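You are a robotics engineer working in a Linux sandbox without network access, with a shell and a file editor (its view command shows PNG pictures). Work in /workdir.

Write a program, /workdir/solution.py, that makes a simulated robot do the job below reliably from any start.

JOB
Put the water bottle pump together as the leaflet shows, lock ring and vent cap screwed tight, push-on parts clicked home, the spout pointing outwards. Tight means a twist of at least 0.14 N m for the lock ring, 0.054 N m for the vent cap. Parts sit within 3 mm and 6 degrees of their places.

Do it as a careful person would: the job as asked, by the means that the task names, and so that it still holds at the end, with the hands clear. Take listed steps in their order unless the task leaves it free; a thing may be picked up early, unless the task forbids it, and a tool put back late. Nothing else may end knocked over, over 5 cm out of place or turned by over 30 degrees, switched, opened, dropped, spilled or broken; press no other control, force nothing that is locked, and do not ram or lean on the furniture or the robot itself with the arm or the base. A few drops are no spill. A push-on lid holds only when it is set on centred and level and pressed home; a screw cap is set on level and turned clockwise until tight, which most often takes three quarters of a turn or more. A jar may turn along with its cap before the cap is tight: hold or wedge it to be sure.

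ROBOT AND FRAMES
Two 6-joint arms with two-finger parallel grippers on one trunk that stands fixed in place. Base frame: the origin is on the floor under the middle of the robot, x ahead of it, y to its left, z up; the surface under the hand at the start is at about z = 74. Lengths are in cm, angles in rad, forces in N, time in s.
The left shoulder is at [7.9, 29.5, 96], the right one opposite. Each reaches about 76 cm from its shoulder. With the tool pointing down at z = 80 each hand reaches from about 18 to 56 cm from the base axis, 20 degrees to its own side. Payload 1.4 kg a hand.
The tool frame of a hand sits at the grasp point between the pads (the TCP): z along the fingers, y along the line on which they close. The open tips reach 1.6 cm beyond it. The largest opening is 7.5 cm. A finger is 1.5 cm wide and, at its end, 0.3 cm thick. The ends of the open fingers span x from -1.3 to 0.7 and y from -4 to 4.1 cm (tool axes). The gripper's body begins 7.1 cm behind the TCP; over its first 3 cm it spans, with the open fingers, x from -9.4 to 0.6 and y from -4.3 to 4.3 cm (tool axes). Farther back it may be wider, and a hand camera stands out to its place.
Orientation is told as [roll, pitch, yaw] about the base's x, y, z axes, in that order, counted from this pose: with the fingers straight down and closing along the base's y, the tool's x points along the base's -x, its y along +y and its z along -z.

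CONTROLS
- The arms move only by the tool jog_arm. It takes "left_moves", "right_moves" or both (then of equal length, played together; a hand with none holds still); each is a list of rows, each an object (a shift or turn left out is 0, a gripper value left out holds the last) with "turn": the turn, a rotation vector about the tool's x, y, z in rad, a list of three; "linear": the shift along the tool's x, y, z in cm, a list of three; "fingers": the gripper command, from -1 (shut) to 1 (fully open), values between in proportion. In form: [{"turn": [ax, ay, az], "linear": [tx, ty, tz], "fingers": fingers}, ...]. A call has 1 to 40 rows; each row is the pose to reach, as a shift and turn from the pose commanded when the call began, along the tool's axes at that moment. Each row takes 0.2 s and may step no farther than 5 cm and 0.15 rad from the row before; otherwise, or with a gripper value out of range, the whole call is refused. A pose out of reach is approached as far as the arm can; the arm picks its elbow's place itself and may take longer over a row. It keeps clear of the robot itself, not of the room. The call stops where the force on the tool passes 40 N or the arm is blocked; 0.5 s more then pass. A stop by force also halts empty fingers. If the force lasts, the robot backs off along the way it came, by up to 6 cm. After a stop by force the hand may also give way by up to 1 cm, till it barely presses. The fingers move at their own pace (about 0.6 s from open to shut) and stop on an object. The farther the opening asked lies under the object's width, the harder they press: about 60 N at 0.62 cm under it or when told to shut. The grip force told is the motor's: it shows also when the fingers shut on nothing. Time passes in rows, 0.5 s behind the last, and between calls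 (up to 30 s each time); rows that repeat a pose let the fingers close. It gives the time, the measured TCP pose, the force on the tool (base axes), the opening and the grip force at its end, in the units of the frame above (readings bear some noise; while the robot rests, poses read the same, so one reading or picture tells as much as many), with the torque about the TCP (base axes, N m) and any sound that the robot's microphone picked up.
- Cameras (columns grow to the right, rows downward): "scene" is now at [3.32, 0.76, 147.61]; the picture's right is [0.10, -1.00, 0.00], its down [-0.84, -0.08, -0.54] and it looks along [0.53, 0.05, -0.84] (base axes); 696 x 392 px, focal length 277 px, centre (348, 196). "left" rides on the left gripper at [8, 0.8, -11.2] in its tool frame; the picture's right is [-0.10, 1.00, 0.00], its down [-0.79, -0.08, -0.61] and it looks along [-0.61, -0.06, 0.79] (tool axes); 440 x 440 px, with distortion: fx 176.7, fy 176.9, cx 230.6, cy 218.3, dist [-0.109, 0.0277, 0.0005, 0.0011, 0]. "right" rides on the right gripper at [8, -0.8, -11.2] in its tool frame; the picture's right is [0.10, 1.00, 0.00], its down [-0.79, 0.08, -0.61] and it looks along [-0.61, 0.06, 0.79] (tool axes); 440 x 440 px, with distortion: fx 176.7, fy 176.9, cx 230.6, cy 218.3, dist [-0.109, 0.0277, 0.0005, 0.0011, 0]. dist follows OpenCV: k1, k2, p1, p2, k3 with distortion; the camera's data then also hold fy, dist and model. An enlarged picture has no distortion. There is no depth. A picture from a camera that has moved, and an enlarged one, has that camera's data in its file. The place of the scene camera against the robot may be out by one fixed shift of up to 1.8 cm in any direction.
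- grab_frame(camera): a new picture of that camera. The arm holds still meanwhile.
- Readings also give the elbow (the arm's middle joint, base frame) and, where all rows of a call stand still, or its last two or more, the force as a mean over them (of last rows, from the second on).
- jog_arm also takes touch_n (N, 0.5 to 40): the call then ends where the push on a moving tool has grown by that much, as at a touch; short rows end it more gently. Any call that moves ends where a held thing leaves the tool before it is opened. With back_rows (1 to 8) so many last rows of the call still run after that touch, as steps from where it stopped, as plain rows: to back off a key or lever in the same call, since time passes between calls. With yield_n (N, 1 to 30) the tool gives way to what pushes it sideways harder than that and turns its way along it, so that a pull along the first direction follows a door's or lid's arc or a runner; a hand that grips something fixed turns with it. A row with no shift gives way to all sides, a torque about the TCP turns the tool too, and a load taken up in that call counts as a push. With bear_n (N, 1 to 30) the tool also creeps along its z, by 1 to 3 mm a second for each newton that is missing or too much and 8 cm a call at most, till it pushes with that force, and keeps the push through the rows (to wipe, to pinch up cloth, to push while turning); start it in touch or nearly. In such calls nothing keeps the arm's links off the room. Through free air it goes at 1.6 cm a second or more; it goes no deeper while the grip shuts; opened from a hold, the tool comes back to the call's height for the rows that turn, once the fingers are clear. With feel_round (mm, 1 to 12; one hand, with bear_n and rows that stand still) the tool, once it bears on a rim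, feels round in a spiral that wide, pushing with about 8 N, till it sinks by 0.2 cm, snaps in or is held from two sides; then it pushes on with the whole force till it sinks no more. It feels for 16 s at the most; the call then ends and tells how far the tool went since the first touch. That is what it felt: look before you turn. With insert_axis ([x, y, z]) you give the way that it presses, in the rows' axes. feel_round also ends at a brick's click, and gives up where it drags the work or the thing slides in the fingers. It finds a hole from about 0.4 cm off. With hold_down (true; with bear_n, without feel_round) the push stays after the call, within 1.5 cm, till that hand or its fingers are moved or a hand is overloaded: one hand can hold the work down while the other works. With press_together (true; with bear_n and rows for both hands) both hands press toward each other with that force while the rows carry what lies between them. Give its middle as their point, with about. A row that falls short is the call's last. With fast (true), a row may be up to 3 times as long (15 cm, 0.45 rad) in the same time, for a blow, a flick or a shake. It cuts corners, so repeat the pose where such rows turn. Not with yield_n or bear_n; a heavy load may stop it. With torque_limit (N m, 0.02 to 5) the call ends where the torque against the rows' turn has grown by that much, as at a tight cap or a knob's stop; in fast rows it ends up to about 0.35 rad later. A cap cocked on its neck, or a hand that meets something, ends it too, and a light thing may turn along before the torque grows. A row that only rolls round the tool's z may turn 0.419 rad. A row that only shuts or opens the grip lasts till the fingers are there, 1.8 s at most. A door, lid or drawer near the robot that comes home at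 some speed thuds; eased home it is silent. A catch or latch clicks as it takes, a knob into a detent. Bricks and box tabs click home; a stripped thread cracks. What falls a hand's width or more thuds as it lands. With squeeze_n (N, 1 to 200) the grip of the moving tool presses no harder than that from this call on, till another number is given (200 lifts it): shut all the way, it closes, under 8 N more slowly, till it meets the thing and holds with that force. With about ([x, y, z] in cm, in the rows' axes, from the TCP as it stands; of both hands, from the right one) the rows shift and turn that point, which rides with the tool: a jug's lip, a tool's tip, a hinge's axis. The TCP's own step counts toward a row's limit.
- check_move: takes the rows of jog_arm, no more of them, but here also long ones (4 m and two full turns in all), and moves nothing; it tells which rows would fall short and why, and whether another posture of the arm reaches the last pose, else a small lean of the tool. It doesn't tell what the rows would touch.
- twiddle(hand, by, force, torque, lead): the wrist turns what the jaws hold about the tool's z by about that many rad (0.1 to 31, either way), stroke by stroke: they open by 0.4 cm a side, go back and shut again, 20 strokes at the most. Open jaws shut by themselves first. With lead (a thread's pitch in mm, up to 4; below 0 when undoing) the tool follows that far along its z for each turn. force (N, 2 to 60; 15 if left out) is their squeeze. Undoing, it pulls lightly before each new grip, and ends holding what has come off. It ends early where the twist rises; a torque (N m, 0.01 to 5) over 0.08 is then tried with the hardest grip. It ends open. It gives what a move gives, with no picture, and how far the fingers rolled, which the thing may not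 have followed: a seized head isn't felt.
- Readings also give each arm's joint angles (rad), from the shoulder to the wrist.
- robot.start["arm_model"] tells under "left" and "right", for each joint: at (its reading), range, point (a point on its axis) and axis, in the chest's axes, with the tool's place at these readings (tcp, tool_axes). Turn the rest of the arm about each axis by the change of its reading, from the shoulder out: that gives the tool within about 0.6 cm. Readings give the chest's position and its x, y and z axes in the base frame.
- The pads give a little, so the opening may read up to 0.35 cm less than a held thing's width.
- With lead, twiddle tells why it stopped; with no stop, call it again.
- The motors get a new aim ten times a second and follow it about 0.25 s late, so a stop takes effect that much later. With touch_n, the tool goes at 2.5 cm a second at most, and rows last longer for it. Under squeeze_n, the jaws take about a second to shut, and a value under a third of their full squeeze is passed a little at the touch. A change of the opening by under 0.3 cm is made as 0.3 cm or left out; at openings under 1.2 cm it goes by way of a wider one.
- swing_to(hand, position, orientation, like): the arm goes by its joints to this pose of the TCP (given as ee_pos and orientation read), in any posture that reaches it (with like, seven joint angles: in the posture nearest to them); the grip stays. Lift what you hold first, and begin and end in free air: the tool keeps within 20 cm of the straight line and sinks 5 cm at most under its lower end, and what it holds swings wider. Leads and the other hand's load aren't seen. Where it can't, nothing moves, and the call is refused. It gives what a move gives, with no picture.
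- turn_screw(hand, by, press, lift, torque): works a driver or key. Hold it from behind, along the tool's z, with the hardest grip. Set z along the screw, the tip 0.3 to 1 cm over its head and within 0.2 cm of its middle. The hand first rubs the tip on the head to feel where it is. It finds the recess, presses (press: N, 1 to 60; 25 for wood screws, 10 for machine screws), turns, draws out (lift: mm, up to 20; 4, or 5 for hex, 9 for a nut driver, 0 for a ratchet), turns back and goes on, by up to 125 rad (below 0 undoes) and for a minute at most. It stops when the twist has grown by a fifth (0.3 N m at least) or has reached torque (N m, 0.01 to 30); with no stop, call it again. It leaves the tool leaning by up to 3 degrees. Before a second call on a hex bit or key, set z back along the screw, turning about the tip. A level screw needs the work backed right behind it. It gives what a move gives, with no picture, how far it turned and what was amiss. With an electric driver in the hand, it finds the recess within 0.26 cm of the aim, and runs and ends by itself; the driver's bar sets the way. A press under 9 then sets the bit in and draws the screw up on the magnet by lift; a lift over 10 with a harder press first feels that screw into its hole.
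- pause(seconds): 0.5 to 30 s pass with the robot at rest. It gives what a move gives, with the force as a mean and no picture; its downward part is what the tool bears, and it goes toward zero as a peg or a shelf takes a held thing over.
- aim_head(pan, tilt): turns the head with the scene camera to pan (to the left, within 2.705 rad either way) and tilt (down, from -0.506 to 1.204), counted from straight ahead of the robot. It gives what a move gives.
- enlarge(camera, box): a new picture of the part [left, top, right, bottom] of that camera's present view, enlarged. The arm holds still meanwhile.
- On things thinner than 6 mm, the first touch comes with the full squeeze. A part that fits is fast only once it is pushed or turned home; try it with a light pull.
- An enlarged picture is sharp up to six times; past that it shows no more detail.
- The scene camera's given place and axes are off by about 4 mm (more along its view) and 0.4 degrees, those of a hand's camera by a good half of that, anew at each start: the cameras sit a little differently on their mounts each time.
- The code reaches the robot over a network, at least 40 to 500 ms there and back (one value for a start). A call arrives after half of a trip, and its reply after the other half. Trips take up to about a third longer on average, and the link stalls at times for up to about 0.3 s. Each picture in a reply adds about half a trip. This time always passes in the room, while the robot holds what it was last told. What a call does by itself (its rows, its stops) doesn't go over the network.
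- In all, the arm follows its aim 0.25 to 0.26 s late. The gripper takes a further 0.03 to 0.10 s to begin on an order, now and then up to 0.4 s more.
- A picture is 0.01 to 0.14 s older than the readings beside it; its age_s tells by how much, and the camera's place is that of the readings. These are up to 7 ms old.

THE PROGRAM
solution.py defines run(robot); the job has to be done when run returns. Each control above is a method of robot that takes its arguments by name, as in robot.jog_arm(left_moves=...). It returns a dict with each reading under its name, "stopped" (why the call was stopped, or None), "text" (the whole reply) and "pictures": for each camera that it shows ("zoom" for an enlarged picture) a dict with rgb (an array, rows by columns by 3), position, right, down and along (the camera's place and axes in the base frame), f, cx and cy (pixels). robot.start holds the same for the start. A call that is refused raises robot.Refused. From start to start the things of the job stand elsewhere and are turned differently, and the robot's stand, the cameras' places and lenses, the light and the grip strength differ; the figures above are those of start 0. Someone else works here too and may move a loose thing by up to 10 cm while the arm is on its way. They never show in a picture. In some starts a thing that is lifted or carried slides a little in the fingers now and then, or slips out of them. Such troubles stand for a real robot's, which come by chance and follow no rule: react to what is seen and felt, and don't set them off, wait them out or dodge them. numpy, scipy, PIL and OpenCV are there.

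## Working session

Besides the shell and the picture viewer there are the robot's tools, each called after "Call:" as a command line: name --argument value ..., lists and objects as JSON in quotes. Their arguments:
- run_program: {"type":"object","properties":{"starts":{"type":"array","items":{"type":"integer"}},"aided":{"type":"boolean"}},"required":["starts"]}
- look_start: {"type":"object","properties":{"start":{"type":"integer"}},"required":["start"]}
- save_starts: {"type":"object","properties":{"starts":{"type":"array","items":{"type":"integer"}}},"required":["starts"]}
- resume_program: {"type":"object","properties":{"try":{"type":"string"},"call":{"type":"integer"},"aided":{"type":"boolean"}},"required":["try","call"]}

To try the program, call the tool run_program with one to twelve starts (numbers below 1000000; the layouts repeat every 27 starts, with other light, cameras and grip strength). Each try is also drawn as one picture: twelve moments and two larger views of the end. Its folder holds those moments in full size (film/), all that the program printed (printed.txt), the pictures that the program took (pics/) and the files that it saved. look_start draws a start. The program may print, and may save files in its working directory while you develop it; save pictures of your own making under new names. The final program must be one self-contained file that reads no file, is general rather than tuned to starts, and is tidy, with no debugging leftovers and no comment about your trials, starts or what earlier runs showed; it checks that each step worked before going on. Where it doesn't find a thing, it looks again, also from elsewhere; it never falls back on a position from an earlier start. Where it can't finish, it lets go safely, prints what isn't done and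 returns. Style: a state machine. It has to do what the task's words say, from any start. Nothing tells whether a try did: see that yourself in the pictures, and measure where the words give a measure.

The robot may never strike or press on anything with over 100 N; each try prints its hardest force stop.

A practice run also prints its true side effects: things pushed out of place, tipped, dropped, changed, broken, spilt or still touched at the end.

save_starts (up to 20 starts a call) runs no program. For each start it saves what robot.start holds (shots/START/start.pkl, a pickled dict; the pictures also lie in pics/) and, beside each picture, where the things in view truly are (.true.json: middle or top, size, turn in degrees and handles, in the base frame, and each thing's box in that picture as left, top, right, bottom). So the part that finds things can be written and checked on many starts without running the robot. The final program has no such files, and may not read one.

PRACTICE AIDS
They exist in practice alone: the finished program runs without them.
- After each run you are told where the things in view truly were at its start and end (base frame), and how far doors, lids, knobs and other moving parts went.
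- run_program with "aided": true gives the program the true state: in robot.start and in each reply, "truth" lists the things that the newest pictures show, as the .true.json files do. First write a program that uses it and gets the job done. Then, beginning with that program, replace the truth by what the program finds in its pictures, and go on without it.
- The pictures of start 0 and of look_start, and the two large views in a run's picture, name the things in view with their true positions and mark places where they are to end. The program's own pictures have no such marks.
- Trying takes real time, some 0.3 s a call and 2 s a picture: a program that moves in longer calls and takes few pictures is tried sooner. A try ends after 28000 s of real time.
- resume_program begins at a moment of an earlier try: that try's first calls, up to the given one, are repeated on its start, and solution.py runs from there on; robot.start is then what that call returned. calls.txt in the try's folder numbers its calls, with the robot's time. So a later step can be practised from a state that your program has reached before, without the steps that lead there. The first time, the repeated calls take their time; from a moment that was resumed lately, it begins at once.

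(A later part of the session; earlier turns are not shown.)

```bash
cd /workdir && wc -l src/* exp/dev.py && cat src/h_sight.py
```

```text
   104 src/a_geometry.py
   161 src/b_shapes.py
   145 src/c_parts.py
   141 src/d_fit.py
    65 src/e_chain.py
   145 src/f_belief.py
   339 src/g_arm.py
   365 src/h_sight.py
   151 src/i_plan.py
   221 src/j_hands.py
   342 src/k_bench.py
   278 src/l_fit.py
   180 src/m_job.py
   137 exp/dev.py
  2774 total


# ---------------------------------------------------------------- seeing

class Head:
    """The scene camera."""

    side = "scene"

    def __init__(self, link, belief):
        link.call("aim_head", pan=0.0, tilt=1.03)
        self.lens = {k: v for k, v in link.call("grab_frame", camera="scene")["pictures"]["scene"].items() if k != "rgb"}
        self.errors, self.wood = np.zeros(6), np.zeros(3)
        belief.start(self, variance([1.0] * 3, [0.007] * 3))

    def believed(self, told=None):
        return nudged(camera_frame(self.lens) if told is None else told, self.errors)

    def terms(self, point):
        return [(self, lever(self.believed()[:3, 3], point))]

    def correct(self, step):
        self.errors += step


def tints(rgb):
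    """log(red / green), log(blue / green) and log brightness of each pixel."""
    logs = np.log(cv2.GaussianBlur(rgb.astype(np.float32), (0, 0), 0.6) + 8)
    return np.dstack([logs[..., 0] - logs[..., 1], logs[..., 2] - logs[..., 1], logs.max(2)])


def likeness(tint, kind):
    """How far tints go towards a kind's colour and beside it, as shares of that colour."""
    a, b = kind.colour / (kind.colour @ kind.colour)
    return tint[..., :2] @ (a, b), abs(tint[..., :2] @ (b, -a))


class Table:
    """The table top in a picture of the scene camera: its colour, its near edge and what stands tall on it."""

    CELL = 0.5
    TALL = 28.0
    NEAREST = 21.0      # the robot's plate hides what is nearer

    def __init__(self, view, screens):
        x, y = np.meshgrid(np.arange(8, 100, self.CELL), np.arange(-80, 80, self.CELL), indexing="ij")
        self.cells = np.dstack([x, y, np.full_like(x, TABLE)])
        pixels = view.project(self.cells)
        coarse = hidden(screens, self.cells[::2, ::2].reshape(-1, 3), view.eye).reshape(x[::2, ::2].shape)
        covered = ndimage.binary_dilation(coarse, iterations=2).repeat(2, 0).repeat(2, 1)
        seen = view.inside(pixels) & ~covered & ((x > self.NEAREST) | (abs(y) > 48))
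        top = view.sample(tints(view.rgb), pixels)
        self.middle = self.cells[seen & (abs(x - 46) < 12) & (abs(y) < 36)]
        top -= self.wood(view)
        self.inward, self.edge = self.near_edge(top[..., 2], seen & (abs(y) < 48))
        foreign = (np.hypot(top[..., 0], top[..., 1]) > 0.11) & seen & (self.inside(self.cells) > 6)
        foreign = ndimage.uniform_filter(foreign.astype(float), 5) > 0.5
        foreign = ndimage.binary_fill_holes(foreign)
        core = ndimage.distance_transform_edt(np.pad(foreign, 12, mode="edge"))[12:-12, 12:-12] * self.CELL > 5.5
        self.tall = ndimage.binary_propagation(core, mask=foreign & (ndimage.distance_transform_edt(~core) * self.CELL < 8))
        self.small = foreign & ~self.tall & (top[..., 2] > -0.5)
        self.wall_distance = ndimage.distance_transform_edt(~self.tall) * self.CELL

    def wood(self, view):
        """The tint that the table top has in a picture."""
        pixels = view.project(self.middle[None, ::3])
        top = view.sample(tints(view.rgb), pixels)[view.inside(pixels)]
        return np.median(top[top[:, 2] >= np.percentile(top[:, 2], 30)], axis=0)

    def near_edge(self, light, seen):
        """The innermost of the sharp straight steps from dark to light, as a direction and a distance."""
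        slope = np.dstack(np.gradient(light))[seen]
        found = [(0.62, self.NEAREST, 0.0)]
        for angle in np.radians(np.arange(-56, 57)):
            d = ((self.cells[seen] @ heading(angle) + 100) / self.CELL).astype(int)
            count = np.bincount(d)
            step = np.bincount(d, np.clip(slope @ heading(angle)[:2] / 0.12, -1, 1)) / np.maximum(count, 90)
            distance = (np.arange(len(step)) + 0.5) * self.CELL - 100
            step[distance > 40] = 0
            found += [(step[i], distance[i], angle) for i in np.flatnonzero(step == ndimage.maximum_filter1d(step, 7))]
        best, _, angle = max(found)
        return heading(angle), max(d for step, d, a in found if abs(a - angle) < 0.02 and step >= 0.9 * best)

    def inside(self, points):
        return np.asarray(points) @ self.inward - self.edge

    def from_walls(self, points):
        index = ((np.asarray(points)[..., :2] - self.cells[0, 0, :2]) / self.CELL).round().astype(int)
        index = np.clip(index, 0, np.array(self.tall.shape) - 1)
        return self.wall_distance[index[..., 0], index[..., 1]]

    def account_for(self, view, parts):
        """Makes columns (x, y, radius, top) of the small things that are none of the parts."""
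        outlines = [apply(part.pose, part.skin()) for part in parts]
        self.edge = min([self.edge] + [(p @ self.inward).min() - 1.5 for p in outlines])
        shadows = np.vstack([view.eye + (p - view.eye) * (TABLE - view.eye[2]) / (p[:, 2:] - view.eye[2])
                             for p in outlines])
        labels, count = ndimage.label(ndimage.binary_closing(self.small, iterations=2))
        self.strangers = np.zeros((0, 4))
        for i in range(count):
            cells = self.cells[labels == i + 1]
            centre = cells.mean(0)
            if len(cells) > 12 and np.linalg.norm(shadows - centre, axis=1).min() > 3.5:
                radius = min(np.linalg.norm(cells - centre, axis=1).max(), 8) + 0.5
                self.strangers = np.vstack([self.strangers, (*centre[:2], radius, TABLE + min(1.3 * radius, 8))])

    def spots(self, view, kind, raised):
        """Places on the table that have the colour of this kind of part, the likeliest first."""
        t = tints(view.rgb) - self.wood(view)
        along, across = likeness(t, kind)
        white = norm(kind.colour) < 0.25
        match = (along > 0.55) & (along < 1.7) & (across < 0.42 * along) & (t[..., 2] > (-0.45 if white else -1.1))
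        labels, _ = ndimage.label(ndimage.binary_closing(match, iterations=2) | match)
        found = []
        for i, box in enumerate(ndimage.find_objects(labels)):
            rows, columns = np.nonzero(labels[box] == i + 1)
            if not 4 <= len(rows) <= 4000:
                continue
            pixels = np.c_[columns + box[1].start, rows + box[0].start]
            place = view.on_plane(pixels.mean(0), TABLE + raised + min(kind.middle[2], kind.width / 2))
            if self.inside(place) < -10 or self.from_walls(place) == 0 or place[0] > 85 or abs(place[1]) > 65:
                continue
            size = 4 * np.sqrt(np.linalg.eigvalsh(np.cov(pixels.T)) + 0.3) * norm(place - view.eye) / view.f
            colour = np.median(t[pixels[:, 1], pixels[:, 0], :2], axis=0)
            miss = norm(np.log(size / (kind.across, 1.7 * kind.radius))) + norm(colour - kind.colour) / norm(kind.colour)
            found.append((miss, place))
        return [place for miss, place in sorted(found, key=lambda f: f[0]) if miss < 2]


class Sight:
    """Takes pictures, fits parts to them and hands the results to the belief."""

    def __init__(self, link, belief, parts):
        self.link, self.belief, self.parts = link, belief, parts
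        self.head = Head(link, belief)
        self.table, self.sure_of_ends = None, 0.0

    def zoom(self, camera, point=None, radius=0.0):
        """An enlarged picture round a point; without one, the camera's whole view."""
        lens = camera.lens
        size = np.array([696, 392] if camera is self.head else [440, 440])
        centre, half = size / 2, size / 2
        if point is not None:
            c = apply(inv(camera.believed()), point)
            x = c[:2] / max(c[2], 1.0)
            k1, k2 = lens.get("dist", (0, 0))[:2]
            r2 = min(x @ x, 2.0)
            half = half * np.clip(radius / norm(c) * lens["f"] / half[1], 1 / 6, 1)
            centre = np.clip(x * (1 + k1 * r2 + k2 * r2 * r2) * lens["f"] + (lens["cx"], lens["cy"]), half, size - half)
        box = np.r_[centre - half, centre + half].round().astype(int).tolist()
        view = View(self.link.call("enlarge", camera=camera.side, box=box)["pictures"]["zoom"])
        view.camera, view.frame = camera, camera.believed(view.told)
        return view

    def screens(self, camera, part=None):
        """What may hide the part from that camera."""
        screens = [(PLATE, np.eye(4))] + [screen for arm in self.link.arms for screen in arm.screens(arm is camera)]
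        for other in self.parts if part else ():
            if other is not part and other.known and other not in part.fitted:
                if norm(other.middle - part.middle) < other.kind.radius + part.kind.radius + 5:
                    screens.append((other.kind.shape, other.pose))
        return screens

    def calibrate_lens(self, arm):
        """Finds how the camera sits on the hand, from the open fingertips. Tells if it saw them."""
        view = self.zoom(arm, apply(arm.pose, -0.3 * EZ), 5.0)
        view.frame = inv(arm.reading) @ view.told
        tips = [(FINGERTIPS, np.eye(4))]
        starts = [T for d in (-0.6, 0, 0.6) for T in slide(view, tips, pose(d * unit(view.eye)), 0.8, count=1)]
        fit = max((refine(view, tips, T, spread(0.3, 0.0005)) for T in starts), key=lambda f: f.score)
        if fit.score > 0.55:
            arm.mount_error = fit.T
        return fit.score > 0.55

    def hinges(self, part):
        """The lines (point, direction), in the hand's frame, about which a held part may swing or roll."""
        by_tube = part.kind is SPOUT and part.parent.held_width < 1.4
        return [(EZ, EY)] + [(apply(part.local, TUBE), part.local[:3, 0])] * by_tube

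    def freedom(self, part):
        """How far the part may have got, unseen, from where it was: a covariance in its parent's frame."""
        if part.parent is None:
            return variance(1.0, 1.0, 0, 0, 0, 0 if part.kind.round and part.upright else 0.15)
        if isinstance(part.parent, Arm):
            swings = [np.r_[cross(axis, part.local[:3, 3] - point), axis] for point, axis in self.hinges(part)]
            return variance(0.3, 0.05, 0.3, 0.03, 0.05, 0.05) + sum(0.04 * np.outer(s, s) for s in swings)
        return variance(0.15, 0.15, 0.5, 0.08, 0.08, 0.1)

    def fit(self, view, part, reach=0.0):
        """The best fit of the part within reach of where it is believed to be."""
        view.frame = view.camera.believed(view.told)
        T, shapes, screens = part.pose, part.shapes(), self.screens(view.camera, part)
        H = self.belief.rows(part, view.camera, T[:3, 3])
        known = H @ self.belief.cov @ H.T
        turn = twice(np.eye(3) if part.parent is None else part.parent.pose[:3, :3])
        prior = np.linalg.inv(2 * known + turn @ self.freedom(part) @ turn.T + variance([0.03] * 3, [0.006] * 3))
        best = refine(view, shapes, T, prior, screens)
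        reach, spin = max(reach, 3 * np.sqrt(np.trace(known[:3, :3]))), min(3 * np.sqrt(known[5, 5]), np.pi)
        if best.score < 0.72:
            starts = slide(view, shapes, T, reach + 0.5, screens)
            if part.parent is None:
                starts += [set_down(part.kind, start, view.eye) for start in starts]
            elif isinstance(part.parent, Arm) and best.score < 0.6:
                for point, axis in self.hinges(part):
                    pivot = part.parent.pose @ pose(point)
                    starts += [pivot @ pose(R=rot(sign * angle * axis)) @ inv(pivot) @ T
                               for angle in (0.13, 0.28, 0.45) for sign in (1, -1)]
            for start in starts:
                other = refine(view, shapes, start, prior, screens, expected=T)
                best = other if other.score > best.score + 0.04 and other.count > 0.6 * best.count else best
        if spin > 0.4 and not part.kind.round:
            starts = [nudged(best.T, a * np.eye(6)[5]) for a in np.arange(-spin, spin, 0.2)]
            rough = sorted((refine(view, shapes, S, prior, screens, (4, 2), T) for S in starts), key=lambda f: -f.score)
            best = max(best, *(refine(view, shapes, f.T, prior, screens, (2, 1.3, 0.9), T) for f in rough[:4]),
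                       key=lambda f: f.score)
        best.pull = (best.info + prior) @ gap(best.T, T)
        return best

    def tinted(self, view, part, T):
        """Whether the picture has the part's colour along its outline at pose T."""
        line = Outline(view, [(part.kind.shape, T)], self.screens(view.camera, part))
        deep = 0.3 * view.f / norm(T[:3, 3] - view.eye)
        beside = line.pixels[:, None] + np.array([-deep, -4, 4, deep])[:, None] * line.across[:, None]
        along, across = likeness(view.sample(tints(view.rgb), beside) - view.camera.wood, part.kind)
        return ((along > 0.4) & (across < 0.6 * along)).any(1).mean() > 0.3

    def measure(self, view, part, reach=0.0, least=0.5):
        """Fits the part and takes the result in. Tells if the part was seen."""
        fit = self.fit(view, part, reach)
        if fit.score < least or fit.count < 25 or (isinstance(part.parent, Part) and not self.tinted(view, part, fit.T)):
            return False
        if part.kind is SEAL and isinstance(part.parent, Arm):      # squashed by the grip, its outline would mislead
            return True
        sight = part.middle - view.eye
        pixel = norm(sight) / view.f
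        bias = variance([0.6 * pixel] * 3, [0.006 + 0.7 * pixel / part.kind.radius] * 3)
        bias[:3, :3] += np.outer(sight, sight) * (0.002 + 0.4 * pixel / (part.kind.width / 2)) ** 2
        A = lever(part.middle, part.pose[:3, 3])
        damp = np.linalg.inv(np.eye(6) + fit.info @ A @ bias @ A.T)
        info, pull = damp @ fit.info, damp @ fit.pull
        H = self.belief.rows(part, view.camera, part.pose[:3, 3])
        surprise = pull @ np.linalg.solve(info + info @ H @ self.belief.cov @ H.T @ info + 1e-6 * np.eye(6), pull)
        if surprise > 25:
            part.loosen(self.freedom(part))
        self.belief.update(H, info, pull)
        return True

    def look(self, camera, part, reach=0.0, least=0.5):
        """One picture of one part."""
        points = apply(part.pose, part.skin())
        middle = (points.min(0) + points.max(0)) / 2
        view = self.zoom(camera, middle, np.linalg.norm(points - middle, axis=1).max() + 0.5 + reach)
        return self.measure(view, part, reach, least)

    def survey(self):
        view = self.zoom(self.head)
        self.table = Table(view, self.screens(self.head))
        self.head.wood = self.table.wood(view)
        return view

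    def identify(self, view, part, place, screens):
        """The best fit of a part at rest near a place."""
        view.frame = view.camera.believed(view.told)
        kind, best = part.kind, Fit(None, 0.0, 0, None)
        shapes = [(kind.shape, np.eye(4))] + [(p.kind.shape, p.local) for p in self.parts if p.parent is part]
        H = self.belief.rows(Fixed, view.camera, place)
        doubt = H @ self.belief.cov @ H.T
        rests = [np.eye(4), *kind.lying]
        for rest in rests[::-1] if kind in (PIPE, SPOUT) else rests:
            level = abs(rest[2, 2]) > 0.97
            prior = np.linalg.inv(doubt + variance(2, 2, 0.03, [0.003 if level else 0.02] * 2, 0.3))
            tries = []
            for yaw in [0] if kind.round and level else np.arange(16) * np.pi / 8:
                T = pose(R=rot(yaw * EZ)) @ rest
                T[:3, 3] += np.r_[place[:2] - apply(T, kind.middle)[:2], TABLE]
                for start in slide(view, shapes, T, 2.0 + len(part.fitted) / 4, count=2 if kind.round and level else 1):
                    tries.append(refine(view, shapes, start, prior, blurs=(7, 3.5)))
            for rough in sorted(tries, key=lambda f: -f.score)[:4]:
                fit = refine(view, shapes, rough.T, prior, screens, blurs=(3, 1.5, 1, 0.9))
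                in_view = view.inside(view.project(apply(fit.T, part.skin()))).mean() > 0.9
                best = fit if fit.score > best.score and fit.count > 30 and in_view else best
            if best.score > 0.68 and kind is not SPOUT:
                break
        return best

    def tell_ends(self, view, body):
        """The body looks much alike from both ends. Weighs how well its arms fit either way round, and turns it if need be."""
        borne = [part for part in self.parts if part.parent is body]
        if all(part.kind not in (CAP, PIPE, SPOUT) for part in borne):
            view.frame, flip = view.camera.believed(view.told), pose(R=rot(np.pi * EZ))
            screens = [*self.screens(view.camera, body), (BODY.shape[:1], body.pose), *((p.kind.shape, p.pose) for p in borne)]
            prior = np.linalg.inv(variance([0.05] * 3, 0.005, 0.005, 0.05))
            same, other = (refine(view, [(BODY.shape[1:], np.eye(4))], T, prior, screens, (2.5, 1.3, 0.9)).score
                           for T in (body.pose, body.pose @ flip))
            self.sure_of_ends = min(self.sure_of_ends + same - other, 0.6)
            if self.sure_of_ends < 0:
                body.local, self.sure_of_ends = body.local @ flip, -self.sure_of_ends

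    def close_up(self, camera, place, radius, views):
        """An enlarged picture that shows this place: one of the views, or a new one."""
        for view in views:
            if view.inside(view.project(place), radius / norm(place - view.eye) * view.f):
                return view
        views.append(self.zoom(camera, place, max(9.0, radius + 1)))
        return views[-1]

    def search(self, part, whole, views):
        """Looks for a part by its colours and its outline. Tells if it was found."""
        taken = [p for p in self.parts if p.local is not None and p.parent is None and p is not part]
        marks = [p for p in self.parts if p.parent is part and p.kind in (BALL, RING)]
        sought = [(part.kind, 0.0)] + [(p.kind, p.local[2, 3]) for p in marks]
        spots = [place for kind, raised in sought[::-1] for place in self.table.spots(whole, kind, raised)
                 if all(norm((p.middle - place)[:2]) > p.kind.across / 2 + 0.3 for p in taken)
                 and not hidden([(BODY.shape[:1], p.pose) for p in taken if p.kind is BODY], place[None], whole.eye)[0]]
        best, best_view = Fit(None, 0.52, 0, None), None
        for place in spots[:5]:
            view = self.close_up(whole.camera, place, part.kind.radius + 1.5 + len(part.fitted) / 2, views)
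            fit = self.identify(view, part, place, self.screens(whole.camera))
            best, best_view = (fit, view) if fit.score > best.score else (best, best_view)
            if best.score > 0.68:
                break
        if best_view is not None:
            part.rest(set_down(part.kind, best.T, best_view.eye), within=2.0)
            self.measure(best_view, part)
            if part.kind is BODY:
                self.sure_of_ends = 0.03
                self.tell_ends(best_view, part)
        return best_view is not None

    def find(self):
        """Checks with the scene camera where the loose parts are, and searches for those that aren't there."""
        whole, views = self.survey(), []
        loose = sorted((p for p in self.parts if p.parent is None), key=lambda p: not (p.kind is BODY and p.known))
        for part in loose:
            if part.local is not None:
                points = apply(part.pose, part.skin())
                if hidden(self.screens(self.head, part), points, whole.eye).mean() < 0.4:
                    view = self.close_up(self.head, points.mean(0), np.ptp(points, axis=0).max() / 2 + 0.5, views)
                    if not self.measure(view, part, least=0.53 if part.kind is BODY else 0.6):
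                        part.local = None
                    elif part.kind is BODY:
                        self.tell_ends(view, part)
        for part in loose:
            if part.local is None:
                self.search(part, whole, views)
        self.table.account_for(whole, [p for p in loose if p.local is not None])


class Fixed:
    """Anything that is known without error."""

    @staticmethod
    def terms(point):
        return []


def set_down(kind, T, eye=None):
    """The resting pose on the table that is nearest to T, as seen from eye or from straight above."""
    eye = T[:3, 3] + EZ if eye is None else eye
    rest = max([np.eye(4), *kind.lying], key=lambda r: r[2, :3] @ T[2, :3])
    R = T[:3, :3] @ rest[:3, :3].T
    down = pose(R=rot(EZ * np.arctan2(R[1, 0] - R[0, 1], R[0, 0] + R[1, 1]))) @ rest
    d = T[:3, 3] - eye
    down[:3, 3] = eye + d * (TABLE + rest[2, 3] - eye[2]) / d[2]
    return down
```

```bash
cd /workdir && cat src/l_fit.py
```

```text
# ---------------------------------------------------------------- fitting parts

PUSH_ON = (CAGE, PIPE, SPOUT, TOP)
PUSHES = (16, 24, 30, 34)               # N
TIGHT = {RING: 0.14, CAP: 0.054}        # N m
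THREAD_TURN = 6 * np.pi
SLIPPING_GRIP = 23                      # N; the pads slip on a tight ring or cap before its thread suffers


class Fitter(Bench):
    """Sets parts on the pump, pushes them home and screws them tight."""

    holder = None       # the arm that holds the pump
    turned = 0.0        # how far the part that was set on last has been turned
    mendings = 0        # how often it has been put right

    def look_at_pump(self, camera):
        return self.sight.look(camera, self.body, least=0.38) or self.sight.look(camera, self.body, reach=2.5)

    def look_at_both(self, camera, part):
        least = 0.33 if part.kind is SEAL and self.mendings else 0.45       # pressed into the neck, it lies in the shade
        return self.look_at_pump(camera) and self.sight.look(camera, part, least=least)

    def inspect(self, arm, part):
        """Looks at a part on the pump from where the hand is, and with the hand clear. Tells if it was seen."""
        seen = False
        if norm(arm.pose[:3, 3] - part.middle) < 8:
            seen = self.look_at_both(arm, part)
            self.withdraw(arm)
        elif self.view([arm], part.middle, 22.0) is None:
            raise Setback(f"the {part.kind.name} can't be looked at")
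        if self.look_at_both(arm, part) or seen:
            return True
        self.park(arm)      # the hand's shadow may be in the way
        return self.look_at_both(self.sight.head, part)

    def off_seat(self, part):
        """How far the part is beside and above its seat, and how far it is tilted or turned."""
        T = inv(self.body.pose @ part.kind.seat) @ part.pose
        if part.kind is BALL:
            return norm(apply(T, BALL.middle)[:2]), (apply(T, BALL.middle) - BALL.middle)[2], 0.0
        return norm(T[:2, 3]), T[2, 3], angle_between(T[:3, 2], EZ) if part.kind.round else norm(rotvec(T[:3, :3]))

    # ------------------------------------------------------------ holding the pump

    def hold(self, helper, kind):
        """Stands the fingertips on the table, either side of one of the pump's arms, and grips that arm."""
        if self.holder is None:
            self.park(self.partner(helper))
            grasp = self.holding(helper, kind, self.body.pose)
            self.reach(self.body, grasp)
            self.holder, helper.grasp = helper, grasp
            tips = apply(helper.pose, (FINGER_EDGE, 0, TIP))
            helper.bear(tips, 5)
            helper.shut(200)
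            helper.bear(tips, 12)
            self.body.loosen(variance(0.2, 0.2, 0, 0, 0, 0.05))
            if abs(helper.width - grasp.width) > 0.4:
                raise Setback("the pump isn't held")

    def let_go(self):
        helper, self.holder = self.holder, None
        if helper is not None:
            helper.open(helper.grasp.opening)
            self.body.loosen(variance(0.2, 0.2, 0, 0, 0, 0.04))
            self.lift(helper, helper.grasp.rise)

    # ------------------------------------------------------------ setting a part on

    def approach(self, arm):
        """Brings what the hand holds over its seat. Returns its seated pose in the body's frame."""
        part = arm.load
        room = self.work_room(arm, part.kind, self.body.pose)
        ways = room and list(self.approaches(room, part.kind, inv(part.local), self.body.pose))
        if not ways:
            raise Setback(f"the {part.kind.name} can't be fitted as it is held")
        place = min(ways, key=lambda way: way[0])[1]
        self.travel(arm, arm.joints_for(lifted(self.body.pose @ place, part.kind.entry + 4) @ inv(part.local), 0.03))
        return place

    def land(self, arm, target):
        """Lands the held part at the pose that target() gives from the latest pictures."""
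        part = arm.load
        tilt, turn = (0.2, 0.2) if part.kind is BALL else (0.02, 0.05 if part.kind.round else 0.015)

        def look():
            if not self.look_at_pump(arm):
                raise Lost(self.body)
            self.check_load(arm)
            if not self.sight.look(arm, part, least=0.45):
                raise Setback(f"the {part.kind.name} can't be seen in the hand")

        look()
        arm.slide_to(lifted(target(), 1.5) @ inv(part.local))
        for attempt in range(5):
            T = target()
            if not arm.hover(T @ inv(part.local), T[:3, 3], 0.05 + 0.02 * attempt, tilt, turn) and attempt:
                break
            look()
            if attempt == 0:
                self.look_at_both(self.sight.head, part)
        T = target()
        arm.descend(T @ inv(part.local), T[:3, 3])

    def lower(self, arm, place, height):
        """Sinks the held part, along the line of its seat, to this height over it."""
        part, T = arm.load, self.body.pose @ place
        for _ in range(4):
            depth = self.off_seat(part)[1] - height
            if depth > 0.1:
                middle = lifted(T, height + max(depth - 1.3, 0))
                arm.sink(middle @ inv(part.local), middle[:3, 3], min(depth, 1.3))

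    def push(self, arm, point, forces=PUSHES):
        """Pushes down harder and harder, until something clicks home."""
        for force in forces:
            if not self.link.clicked:
                arm.bear(point, force)
                arm.relax()

    def hook(self, arm, place):
        """Passes the lock ring's lip over the bellows, which it only just clears.

        The tilted ring dips its low edge beside the bellows' top, is drawn against it, and levels about that edge."""
        ring, bellows = arm.load, self.parts[BELLOWS]
        side = arm.chain.axes[0, 2] * unit(cross(EZ, bellows.middle - arm.chain.points[0]))

        def edge(past, depth):
            return apply(bellows.pose, BELLOWS_TOP * EZ) + (past - LIP_RADIUS) * side - depth * EZ

        def target(tilt, past, depth):
            level = (self.body.pose @ place)[:3, :3]
            R = rot(tilt * cross(side, EZ)) @ level
            return pose(edge(past, depth) - R @ level.T @ (LIP * EZ - LIP_RADIUS * side), R)

        def joints(tilt, past, depth, *moving):
            return arm.nearest(target(tilt, past, depth) @ inv(ring.local), edge(past, depth), np.isin(range(6), moving),
                               np.array([1, 1, 0.3, 5, 5, 0]))[0]

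        for _ in range(4):
            self.land(arm, lambda: target(0.22, -0.35, 0.22))
            arm.follow([joints(0.22, past, 0.22, 0) for past in (-0.15, 0.05, 0.25, 0.35)]
                       + [joints(tilt, min(0.35, 6 * tilt), 0.4, 0, 3, 4) for tilt in np.linspace(0.2, 0, 11)])
            T = target(0, 0, 0.9)
            arm.sink(T @ inv(ring.local), T[:3, 3], 0.6)
            before = ring.local.copy()
            self.look_at_both(arm, ring)
            if (inv(bellows.pose) @ ring.pose)[2, 3] + LIP < BELLOWS_TOP - 0.45 and norm(gap(ring.local, before)[3:]) < 0.05:
                return
            arm.slide_to(lifted(arm.pose, 2.5))
        raise Setback("the lock ring catches on the bellows")

    def leave(self, arm):
        """Lets the part go where it is on the pump; all but the push-on parts then drop into place."""
        part = arm.load
        T, kind = part.pose, part.kind
        if kind not in PUSH_ON:
            T = lifted(self.body.pose @ kind.seat, kind.thread)
        in_neck = kind is CAGE and apply(inv(self.body.pose) @ arm.pose, TIP * EZ)[2] < NECK + 0.25
        self.release(arm, 0.6 if in_neck else 1.2)      # fingers that open in the neck would jam there
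        part.put(T, self.body, variance(0.12, 0.12, 0.4, 0.06, 0.06, 0.05))

    def engage(self, arm, place):
        """Lands the held part on its peg, again and again until it sinks onto it."""
        kind = arm.load.kind

        def engaged():
            return kind is CAGE or self.off_seat(arm.load)[1] < kind.entry - 0.3

        for _ in range(4):
            self.land(arm, lambda: lifted(self.body.pose @ place, kind.entry))
            self.lower(arm, place, kind.entry - 0.6)
            if not engaged():
                arm.rub(arm.load.pose[:3, 3], 2.0)
            if engaged():
                return
            arm.slide_to(lifted(arm.pose, 2.0))
        raise Setback(f"the {kind.name} doesn't go onto its peg")

    def set_on(self, arm):
        """Puts what the hand holds on the pump; a push-on part is pushed home."""
        part, self.link.clicked, self.turned = arm.load, False, 0.0
        kind = part.kind
        if kind.brace and kind is not RING:
            self.hold(self.partner(arm), kind)
        place = self.approach(arm)
        if kind is RING:
            self.hook(arm, place)
            self.lower(arm, place, 1.4)
        elif kind in (*PUSH_ON, CAP):
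            self.engage(arm, place)
        else:
            self.land(arm, lambda: lifted(self.body.pose @ place, kind.entry))
        if kind is BELLOWS:
            self.lower(arm, place, 0.0)
        if kind in PUSH_ON:
            arm.shut(200)
            self.push(arm, part.pose[:3, 3])
        self.leave(arm)

    def press(self, arm, part):
        """Presses on the top of a part that stands proud, with the fingertips; those for the seal straddle the boss."""
        kind, at = part.kind, self.body.pose
        if kind.brace:
            self.hold(self.partner(arm), kind)
        top = (kind.bulk[kind.bulk[:, 0] == 0, 2].max() + max(self.off_seat(part)[1], 0)) * EZ
        tool = tip_at(top, tool_axes(np.pi, kind.lean))
        ways = list(self.approaches(self.work_room(arm, kind, at) or self.room(arm), kind, tool, at))
        if not ways:
            raise Setback(f"the {kind.name} can't be reached")
        place = min(ways, key=lambda way: way[0] + self.whim * self.chance.random())[1]
        grasp = Grasp(arm, at, at @ place @ tool, 0.0, self.body.columns()[:, 3].max())
        grasp.opening = 2.3 if kind is SEAL else 0.0
        self.reach(self.body, grasp)
        self.push(arm, apply(arm.pose, TIP * EZ), (24, 32, 36) if kind in PUSH_ON else (5,))
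        part.attach(kind.seat, self.body, variance(0.12, 0.12, 0.4, 0.06, 0.06, 0.1))

    def centre(self, arm, seal):
        """Shuts the fingers lightly on a seal that hangs on the neck's rim, so that it drops in when they open."""
        at, T = self.body.pose, inv(self.body.pose) @ seal.pose
        overhang = azimuth(at[:3, :3] @ (T[:3, 3] - 2 * T[:3, 2]))
        hands = [tip_at(apply(at, (NECK + 0.2) * EZ), tool_axes(overhang + t))
                 for off in (0, 0.3, -0.3, 0.6, -0.6, 1, -1) for t in (off + np.pi / 2, off - np.pi / 2)]
        room = self.room(arm, [self.body])
        for hand in hands:
            grasp = Grasp(arm, at, hand, SEAL.width + 0.6, TABLE + NECK + 1)
            if standing(room, grasp, hand) is not None:
                self.reach(self.body, grasp)
                arm.shut(SEAL.squeeze)
                arm.open(grasp.opening)
                self.body.loosen(variance(0.5, 0.5, 0, 0, 0, 0.05))
                seal.attach(SEAL.seat, self.body, variance(0.12, 0.12, 0.6, 0.08, 0.08, 0.1))
                return
        raise Setback("the seal ring can't be reached")

    # ------------------------------------------------------------ screwing

    def stroke(self, arm, part, lean, first, last, grip):
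        """Turns to the first yaw, grips the part with that force, turns to the last yaw and opens. Returns the twist."""
        centre = part.pose[:3, 3] + (part.kind.hold - TIP) * EZ
        arm.circle(centre, lean, first)
        if grip:
            arm.shut(grip)
            if abs(arm.width - part.kind.width) > 0.4:
                raise Setback(f"the fingers miss the {part.kind.name}")
        start = tool_yaw(arm.pose)
        arm.circle(centre, lean, last, 3.0 * bool(grip))
        twist = abs(arm.q - arm.aim)[5] * STIFFNESS[5] / 100
        self.turned += bool(grip) * wrap(start - tool_yaw(arm.pose))
        arm.relax(min(part.kind.width + part.kind.play, OPENING))
        return twist

    def point_outwards(self, arm, spout):
        self.hold(self.partner(arm), SPOUT)
        self.reach(self.body, Grasp(arm, self.body.pose, spout.pose @ from_above(SPOUT), SPOUT.width, TABLE + PUMP_TOP))
        self.stroke(arm, spout, SPOUT.lean, tool_yaw(arm.pose), azimuth(-self.body.pose[:3, 0]), SLIPPING_GRIP)
        spout.attach(SPOUT.seat, self.body, variance(0.05, 0.05, 0.05, 0.02, 0.02, 0.15))

    def screw(self, arm, part):
        """Turns the ring or cap down its thread. Tells if the twist showed, stroke after stroke, that it is tight."""
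        kind = part.kind
        self.hold(self.partner(arm), kind)
        grasp, lean, yaws = self.turning(arm, kind, self.body.pose)
        if len(yaws) < 4:
            raise Setback(f"no room to turn the {kind.name}")
        self.reach(self.body, grasp)
        twists = [self.stroke(arm, part, lean, yaws[0], yaws[-1], grip=0) for _ in range(2)]
        plenty, running = max(self.turned + 6, 1.7 * THREAD_TURN), 2 if kind is RING else 3
        while self.turned < plenty:
            firmer = float(np.interp(self.turned - THREAD_TURN, (4, 8), (1, 1.35)))     # if the pads slip too soon
            twists.append(self.stroke(arm, part, lean, yaws[0], yaws[-1], firmer * SLIPPING_GRIP))
            part.local[2, 3] = kind.seat[2, 3] + kind.thread * max(1 - self.turned / THREAD_TURN, 0)
            if len(twists) > 4 and self.turned > THREAD_TURN:
                if min(twists[-running:]) > np.median(twists[:-running]) + 1.5 * TIGHT[kind]:
                    return True
        return False
```

```bash
cd /workdir && cat src/m_job.py; cat exp/dev.py
```

```text
# ---------------------------------------------------------------- the job

PATIENCE = 45       # states gone through for one part before giving up


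class Job(Fitter):
    """The state machine: each state does one thing and returns the next state.

    wake -> survey -> fetch -> fit -> check [-> tighten] -> advance -> survey ... -> finish
    A check that fails leads to mend, a setback anywhere to recover, and too many of them to give_up."""

    def __init__(self, robot):
        super().__init__(robot)
        self.troubles = (Setback, robot.Refused, ValueError)
        self.todo, self.uncalibrated = list(STEPS), list(self.arms)
        self.worker, self.visits = None, 0

    @property
    def part(self):
        return self.parts[self.todo[0]]

    def work(self, state):
        while state is not None:
            self.visits += 1
            try:
                state = state() if self.visits <= PATIENCE else self.give_up()
            except self.troubles as trouble:
                print(f"{state.__name__}: {trouble}")
                self.whim = min(self.whim + 0.7, 3.0)
                state = self.recover

    def wake(self):
        """Clears the view, finds the parts and learns the arms' errors."""
        for arm in self.arms:
            arm.follow([arm.home], OPENING)
        self.sight.find()
        self.uncalibrated = [arm for arm in self.uncalibrated if not self.calibrate(arm)]
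        return self.survey

    def survey(self):
        """Checks where things are, and searches for the pump and the next part if they have gone."""
        for arm in self.arms:
            self.park(arm)
        self.sight.find()
        for part in (self.body, self.dish if self.part.parent is self.dish else self.part):
            if not part.known and not self.seek(part):
                raise Setback(f"the {part.kind.name} is nowhere to be seen")
        if self.uncalibrated and self.whim > 0:
            self.calibrate(self.uncalibrated.pop())
            return self.survey
        return self.fetch

    def fetch(self):
        """Gets the pump to a place where the step can be done, and the part into the hand that does it."""
        workers = self.station(self.part.kind)
        if workers and self.part.parent is self.body:
            self.worker = workers[0]
            return self.check
        self.worker = workers and self.bring(self.part, workers)
        return self.fit if self.worker else self.survey

    def fit(self):
        self.set_on(self.worker)
        return self.check

    def check(self):
        """Looks whether the part sits in its place."""
        part, kind = self.part, self.part.kind
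        seen = self.inspect(self.worker, part)
        beside, above, tilt = self.off_seat(part)
        if kind in PUSH_ON and self.link.clicked:
            if kind is SPOUT and seen and tilt > 0.07:
                self.point_outwards(self.worker, part)
                return self.check
            return self.advance
        if kind.thread and self.turned > 1:
            return self.tighten
        if not seen and kind is SEAL and not self.mendings:
            return self.mend
        if not seen:
            part.forget()
            raise Lost(part)
        if beside > 0.28 or tilt > 0.09 or not -0.4 < above < kind.thread + 0.28:
            return self.mend
        if kind.thread:
            return self.tighten
        return self.mend if kind in PUSH_ON and self.mendings < 2 else self.advance

    def tighten(self):
        """Screws the part until it resists; without that sign, it has to look seated after plenty of turns."""
        part = self.part
        resisted = self.screw(self.worker, part)
        self.withdraw(self.worker)
        self.body.loosen(variance(0.4, 0.4, 0, 0, 0, 0.06))
        part.loosen(variance(0, 0, 0.3, 0, 0, 0))
        seen = self.look_at_both(self.worker, part)
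        above = self.off_seat(part)[1] if seen else 0.0
        if above < 0.65 * part.kind.thread + 0.05 and (resisted or (seen and self.turned > 2 * THREAD_TURN)):
            return self.advance
        self.mendings += 1
        return self.tighten if self.mendings < 6 else self.give_up

    def mend(self):
        """Presses a part that stands proud, and takes one that is out of place up again."""
        part, kind = self.part, self.part.kind
        beside, above, tilt = self.off_seat(part)
        self.mendings += 1
        if self.mendings % 4 == 0:
            part.forget()
            raise Lost(part)
        if kind is SEAL and above > 0.9:
            self.centre(self.worker, part)
            return self.check
        if kind is SEAL or (kind in (*PUSH_ON, BELLOWS) and beside < 0.3 and tilt < 0.09 and self.mendings % 4 < 3):
            self.press(self.worker, part)
            return self.check
        self.withdraw(self.worker)
        self.let_go()
        self.worker = self.bring(part, [self.worker])
        return self.fit if self.worker else self.survey

    def advance(self):
        """Counts the part as fitted, and clears the hands."""
        part = self.part
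        if part.kind not in (BELLOWS, SPOUT):
            part.attach(part.kind.seat, self.body, variance([0.03] * 3, [0.01] * 3))
        self.body.fitted.append(part)
        self.todo.pop(0)
        self.link.clicked, self.link.berth = False, 0.0
        self.turned, self.visits, self.mendings, self.whim = 0.0, 0, 0, 0.0
        self.withdraw(self.worker)
        self.park(self.worker)
        self.let_go()
        return self.survey if self.todo else self.finish

    def recover(self):
        """Gets both hands clear and empty."""
        if self.sight.table is None:
            return self.wake
        for arm in self.arms:
            part = arm.load
            if part is not None and part.upright and self.body.known and part is not self.body:
                beside, above, _ = self.off_seat(part)
                if beside < 0.5 and above < part.kind.entry - 0.3:
                    self.leave(arm)
        for arm in sorted(self.arms, key=lambda arm: (arm is self.holder, -arm.pose[2, 3])):
            with contextlib.suppress(Setback):      # the other arm may have to make way first
                if arm is self.holder:
                    self.let_go()
                self.withdraw(arm)
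                self.park(arm)
        for arm in self.arms:
            self.withdraw(arm)
        for arm in sorted(self.arms, key=lambda arm: arm.load is not None):
            if arm.load is not None:
                self.sight.find()
                self.put_away(arm)
            self.park(arm)
        if self.todo and self.whim > 1 and self.part.parent is None:        # it may have been mistaken
            self.part.forget()
        return self.survey if self.todo else self.finish

    def finish(self):
        for arm in self.arms:
            self.park(arm)
        print("The pump is put together.")

    def give_up(self):
        try:
            self.recover()
        except self.troubles as trouble:
            print(f"give_up: {trouble}")
        print("Not done: " + (", ".join(kind.name for kind in self.todo) or "clearing the hands"))


def run(robot):
    job = Job(robot)
    job.work(job.wake)


import pickle,time,traceback,os,builtins
np.set_printoptions(precision=2,suppress=True,linewidth=200)
LIMIT=1800
KEEP=False
REAL=4800
TROUBLES=4
class Dev:
    def __init__(s): s.f=open('log.txt','w'); s.n=0; s.k=0; s.t=0; s.truth={}; s.rec=[]; s.t0=time.time(); s.made=0; s.job=None
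D=None
def log(*a): D.f.write('[%d %.0f] '%(D.n,D.t)+' '.join(str(x) for x in a)+'\n'); D.f.flush()
class TooLong(BaseException): pass
_call=Link.call
def call(self,name,**k):
    D.made+=1
    if D.made>LIMIT or time.time()-D.t0>REAL: raise TooLong()
    r=_call(self,name,**k); D.n+=1; D.t=r.get('time_s',D.t)
    for t in r.get('truth') or []: D.truth[t['name']]=t
    if 'left_ee_pos' in r:
        D.rec.append((D.n,name,{a:b for a,b in k.items() if not a.endswith('moves')},{a:b for a,b in r.items() if a not in('pictures','truth')},[(a.aim.copy(),a.q.copy(),a.pose) for a in self.arms]))
        extra=[l for l in r['text'].split('\n') if l.strip() and not l.startswith(('time_s','left_','right_','left joints','right joints','chest','head pan','truth','stops so far'))]
        if r['stopped'] or extra: log('   REPLY',name,r['stopped'],' | '.join(extra)[:300])
    return r
Link.call=call
_standing=standing
def standing(*a):
    if time.time()-D.t0>REAL: raise TooLong()
    return _standing(*a)
def overlay(view,things,screens,label,size=260):
    im=(255*(view.rgb[:,:,::-1]/255.)**.75).astype(np.uint8); L=Outline(view,things,screens)
    u=np.vstack([view.project(things[0][1][:3,3])[None],L.pixels]); c=(u.min(0)+u.max(0))/2; w=max((u.max(0)-u.min(0)).max()/2*1.15+10,50)
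    s=size/(2*w)*(1 if view.camera.side=='scene' else -1); M=np.array([[s,0,size/2-s*c[0]],[0,s,size/2-s*c[1]]])
    im=cv2.warpAffine(im,M,(size,size),flags=cv2.INTER_CUBIC if abs(s)>1 else cv2.INTER_AREA)
    for p in L.pixels@M[:,:2].T+M[:,2]: cv2.circle(im,tuple((p*16).round().astype(int).tolist()),6,(0,255,0),-1,cv2.LINE_AA,4)
    cv2.putText(im,label,(3,12),0,.42,(0,255,255),1,cv2.LINE_AA); os.makedirs('ov',exist_ok=True); cv2.imwrite('ov/%03d.jpg'%D.k,im)
_fit=Sight.fit
def fit_(self,view,part,reach=0.):
    f=_fit(self,view,part,reach); D.k+=1; d=gap(f.T,part.pose); D.fit=f
    log('  fit#%d'%D.k,view.camera.side[0],part.kind.name,'%.2f'%f.score,f.count,d[:3],np.degrees(d[3:]).round(1))
    overlay(view,[(s,f.T@a) for s,a in part.shapes()],self.screens(view.camera,part),'%d %s %s %.2f'%(D.k,view.camera.side[0],part.kind.name,f.score))
    if KEEP or f.score<.55:
        v={k:x for k,x in view.__dict__.items() if k not in('camera','planes','directed')}
        pickle.dump((v,view.camera.side,part.kind.name,part.pose,f.T,[(k.name,a) for k,a in part.members()],[(a.pose,a.width) for a in self.link.arms]),open('ov/%03d.pkl'%D.k,'wb'))
    return f
Sight.fit=fit_
def show(x): return x.kind.name if isinstance(x,Part) else x.side if isinstance(x,(Arm,Head)) else '%s %.2f'%(x.arm.side,x.slant) if isinstance(x,Grasp) else x.name if isinstance(x,Kind) else '%.2f'%x if isinstance(x,float) else str(x) if isinstance(x,(bool,np.bool_)) else ' '.join(map(show,x)) if isinstance(x,(list,tuple)) and len(x)<4 else ''
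def traced(cls,*names,after=False):
    for name in names:
        def wrap_(fn,name):
            def g(self,*a,**k):
                if not after: log(' '+name,*map(show,a))
                r=fn(self,*a,**k)
                if after: log(' '+name,*map(show,a),'->',show(r))
                return r
            g.__name__=name
            return g
        setattr(cls,name,wrap_(getattr(cls,name),name))
traced(Job,'drag','take','put_down','move','hold','let_go','land','hook','hand_over','push','leave','press','seek','put_away','point_outwards','centre','engage')
_lower=Job.lower
def lower_(self,arm,place,h):
    _lower(self,arm,place,h); log(' lowered to %.2f: beside %.2f above %.2f tilt %.3f'%(h,*self.off_seat(arm.load)),'F',arm.wrench[:3].round())
Job.lower=lower_
_push=Job.push
def push_(self,arm,*a):
    _push(self,arm,*a)
    if arm.load: log(' pushed: beside %.2f above %.2f tilt %.3f'%self.off_seat(arm.load))
Job.push=push_
_rub=Arm.rub
def rub_(self,*a):
    _rub(self,*a); log(' rubbed: beside %.2f above %.2f tilt %.3f'%Job.off_seat(D.job,self.load))
Arm.rub=rub_
traced(Job,'station','inspect','calibrate',after=True)
traced(Sight,'search','calibrate_lens',after=True)
_stroke=Job.stroke
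def stroke_(self,*a,**k):
    r=_stroke(self,*a,**k); log(' stroke %.2f@%.1f'%(r,self.turned)); return r
Job.stroke=stroke_
_tinted=Sight.tinted
def tinted_(self,*a):
    r=_tinted(self,*a)
    if not r: log('  NOT TINTED')
    return r
Sight.tinted=tinted_
def miss_of(arm,T,point):
    return np.r_[apply(arm.pose@inv(T),point)-point,np.degrees(gap(arm.pose,T)[3:])]
_hover=Arm.hover
def hover_(self,T,point,*a,**k):
    n=D.n; r=_hover(self,T,point,*a,**k); q,m=self.nearest(T,point,np.arange(6)==1,np.ones(6))
    log('  hover',self.side[0],D.n-n,'calls; miss',m[:3],np.degrees(m[3:]).round(1),'up %.0f'%(1000*(q[1]-self.q[1])),'lag',((self.aim-self.q)*1000).round().astype(int)); return r
Arm.hover=hover_
_desc=Arm.descend
def desc_(self,T,point,*a,**k):
    r=_desc(self,T,point,*a,**k); log('  descend',miss_of(self,T,point),'F',self.wrench.round()); return r
Arm.descend=desc_
def checkpoint(job,name):
    r,tr=job.link.robot,job.troubles; job.link.robot=job.troubles=None
    class P(pickle.Pickler):
        def persistent_id(s,o): return o.name if isinstance(o,Kind) else ('cls',o.__name__) if isinstance(o,type) and globals().get(o.__name__) is o else None
    os.makedirs('cp',exist_ok=True); tb=job.sight.table
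    if tb is not None: cells=tb.cells; tb.cells=cells.astype(np.float32); tb.wall_distance=tb.wall_distance.astype(np.float32)
    with open('cp/%s.pkl'%name,'wb') as f: P(f).dump((job,D.n))
    if tb is not None: tb.cells=cells
    job.link.robot,job.troubles=r,tr
def restore(robot,path):
    kinds={k.name:k for k in (BODY,DISH,*STEPS)}
    class U(pickle.Unpickler):
        def persistent_load(s,i): return kinds[i] if isinstance(i,str) else globals()[i[1]]
    job,D.n=U(open(path,'rb')).load(); job.link.robot=robot; job.troubles=(Setback,getattr(robot,'Refused',Setback),ValueError); return job
def state_(name):
    fn=getattr(Job,name)
    def g(self):
        D.job=self
        if name in('survey','fetch','fit','check','tighten','mend','recover'): checkpoint(self,'%d_%s'%(D.n,name))
        log('STATE',name,self.todo[0].name if self.todo else '','real %.0f'%(time.time()-D.t0))
        try: r=fn(self)
        except Exception as e:
            log('TROUBLE',repr(e),' < '.join(f.name for f in traceback.extract_tb(e.__traceback__)[::-1] if f.name!='g')[:150])
            if not isinstance(e,Setback): log(traceback.format_exc())
            D.troubles=getattr(D,'troubles',[])+[self.todo[0].name if self.todo else '']
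            if D.troubles.count(D.troubles[-1])>TROUBLES: raise TooLong()
            raise
        if name in('check','tighten') and self.part.known: log(' off seat %.2f %.2f %.3f'%self.off_seat(self.part),'clicked',self.link.clicked)
        if name=='wake': log(' parts',[(p.kind.name.split()[-1],p.middle[:2].round().astype(int).tolist() if p.known else None) for p in self.parts.values()])
        return r
    g.__name__=name; setattr(Job,name,g)
for _n in 'wake survey fetch fit check tighten mend advance recover finish give_up'.split(): state_(_n)
def dev_run(robot,fn):
    global D
    D=Dev()
    for t in robot.start.get('truth') or []: D.truth[t['name']]=t
    try: fn(robot)
    except BaseException: log(traceback.format_exc()); print('EXC',traceback.format_exc()[-300:])
    pickle.dump(D.rec,open('rec.pkl','wb')); log('real %.0f s'%(time.time()-D.t0))
_run=run
def main(robot): _run(robot)
def run(robot): dev_run(robot,main)
```

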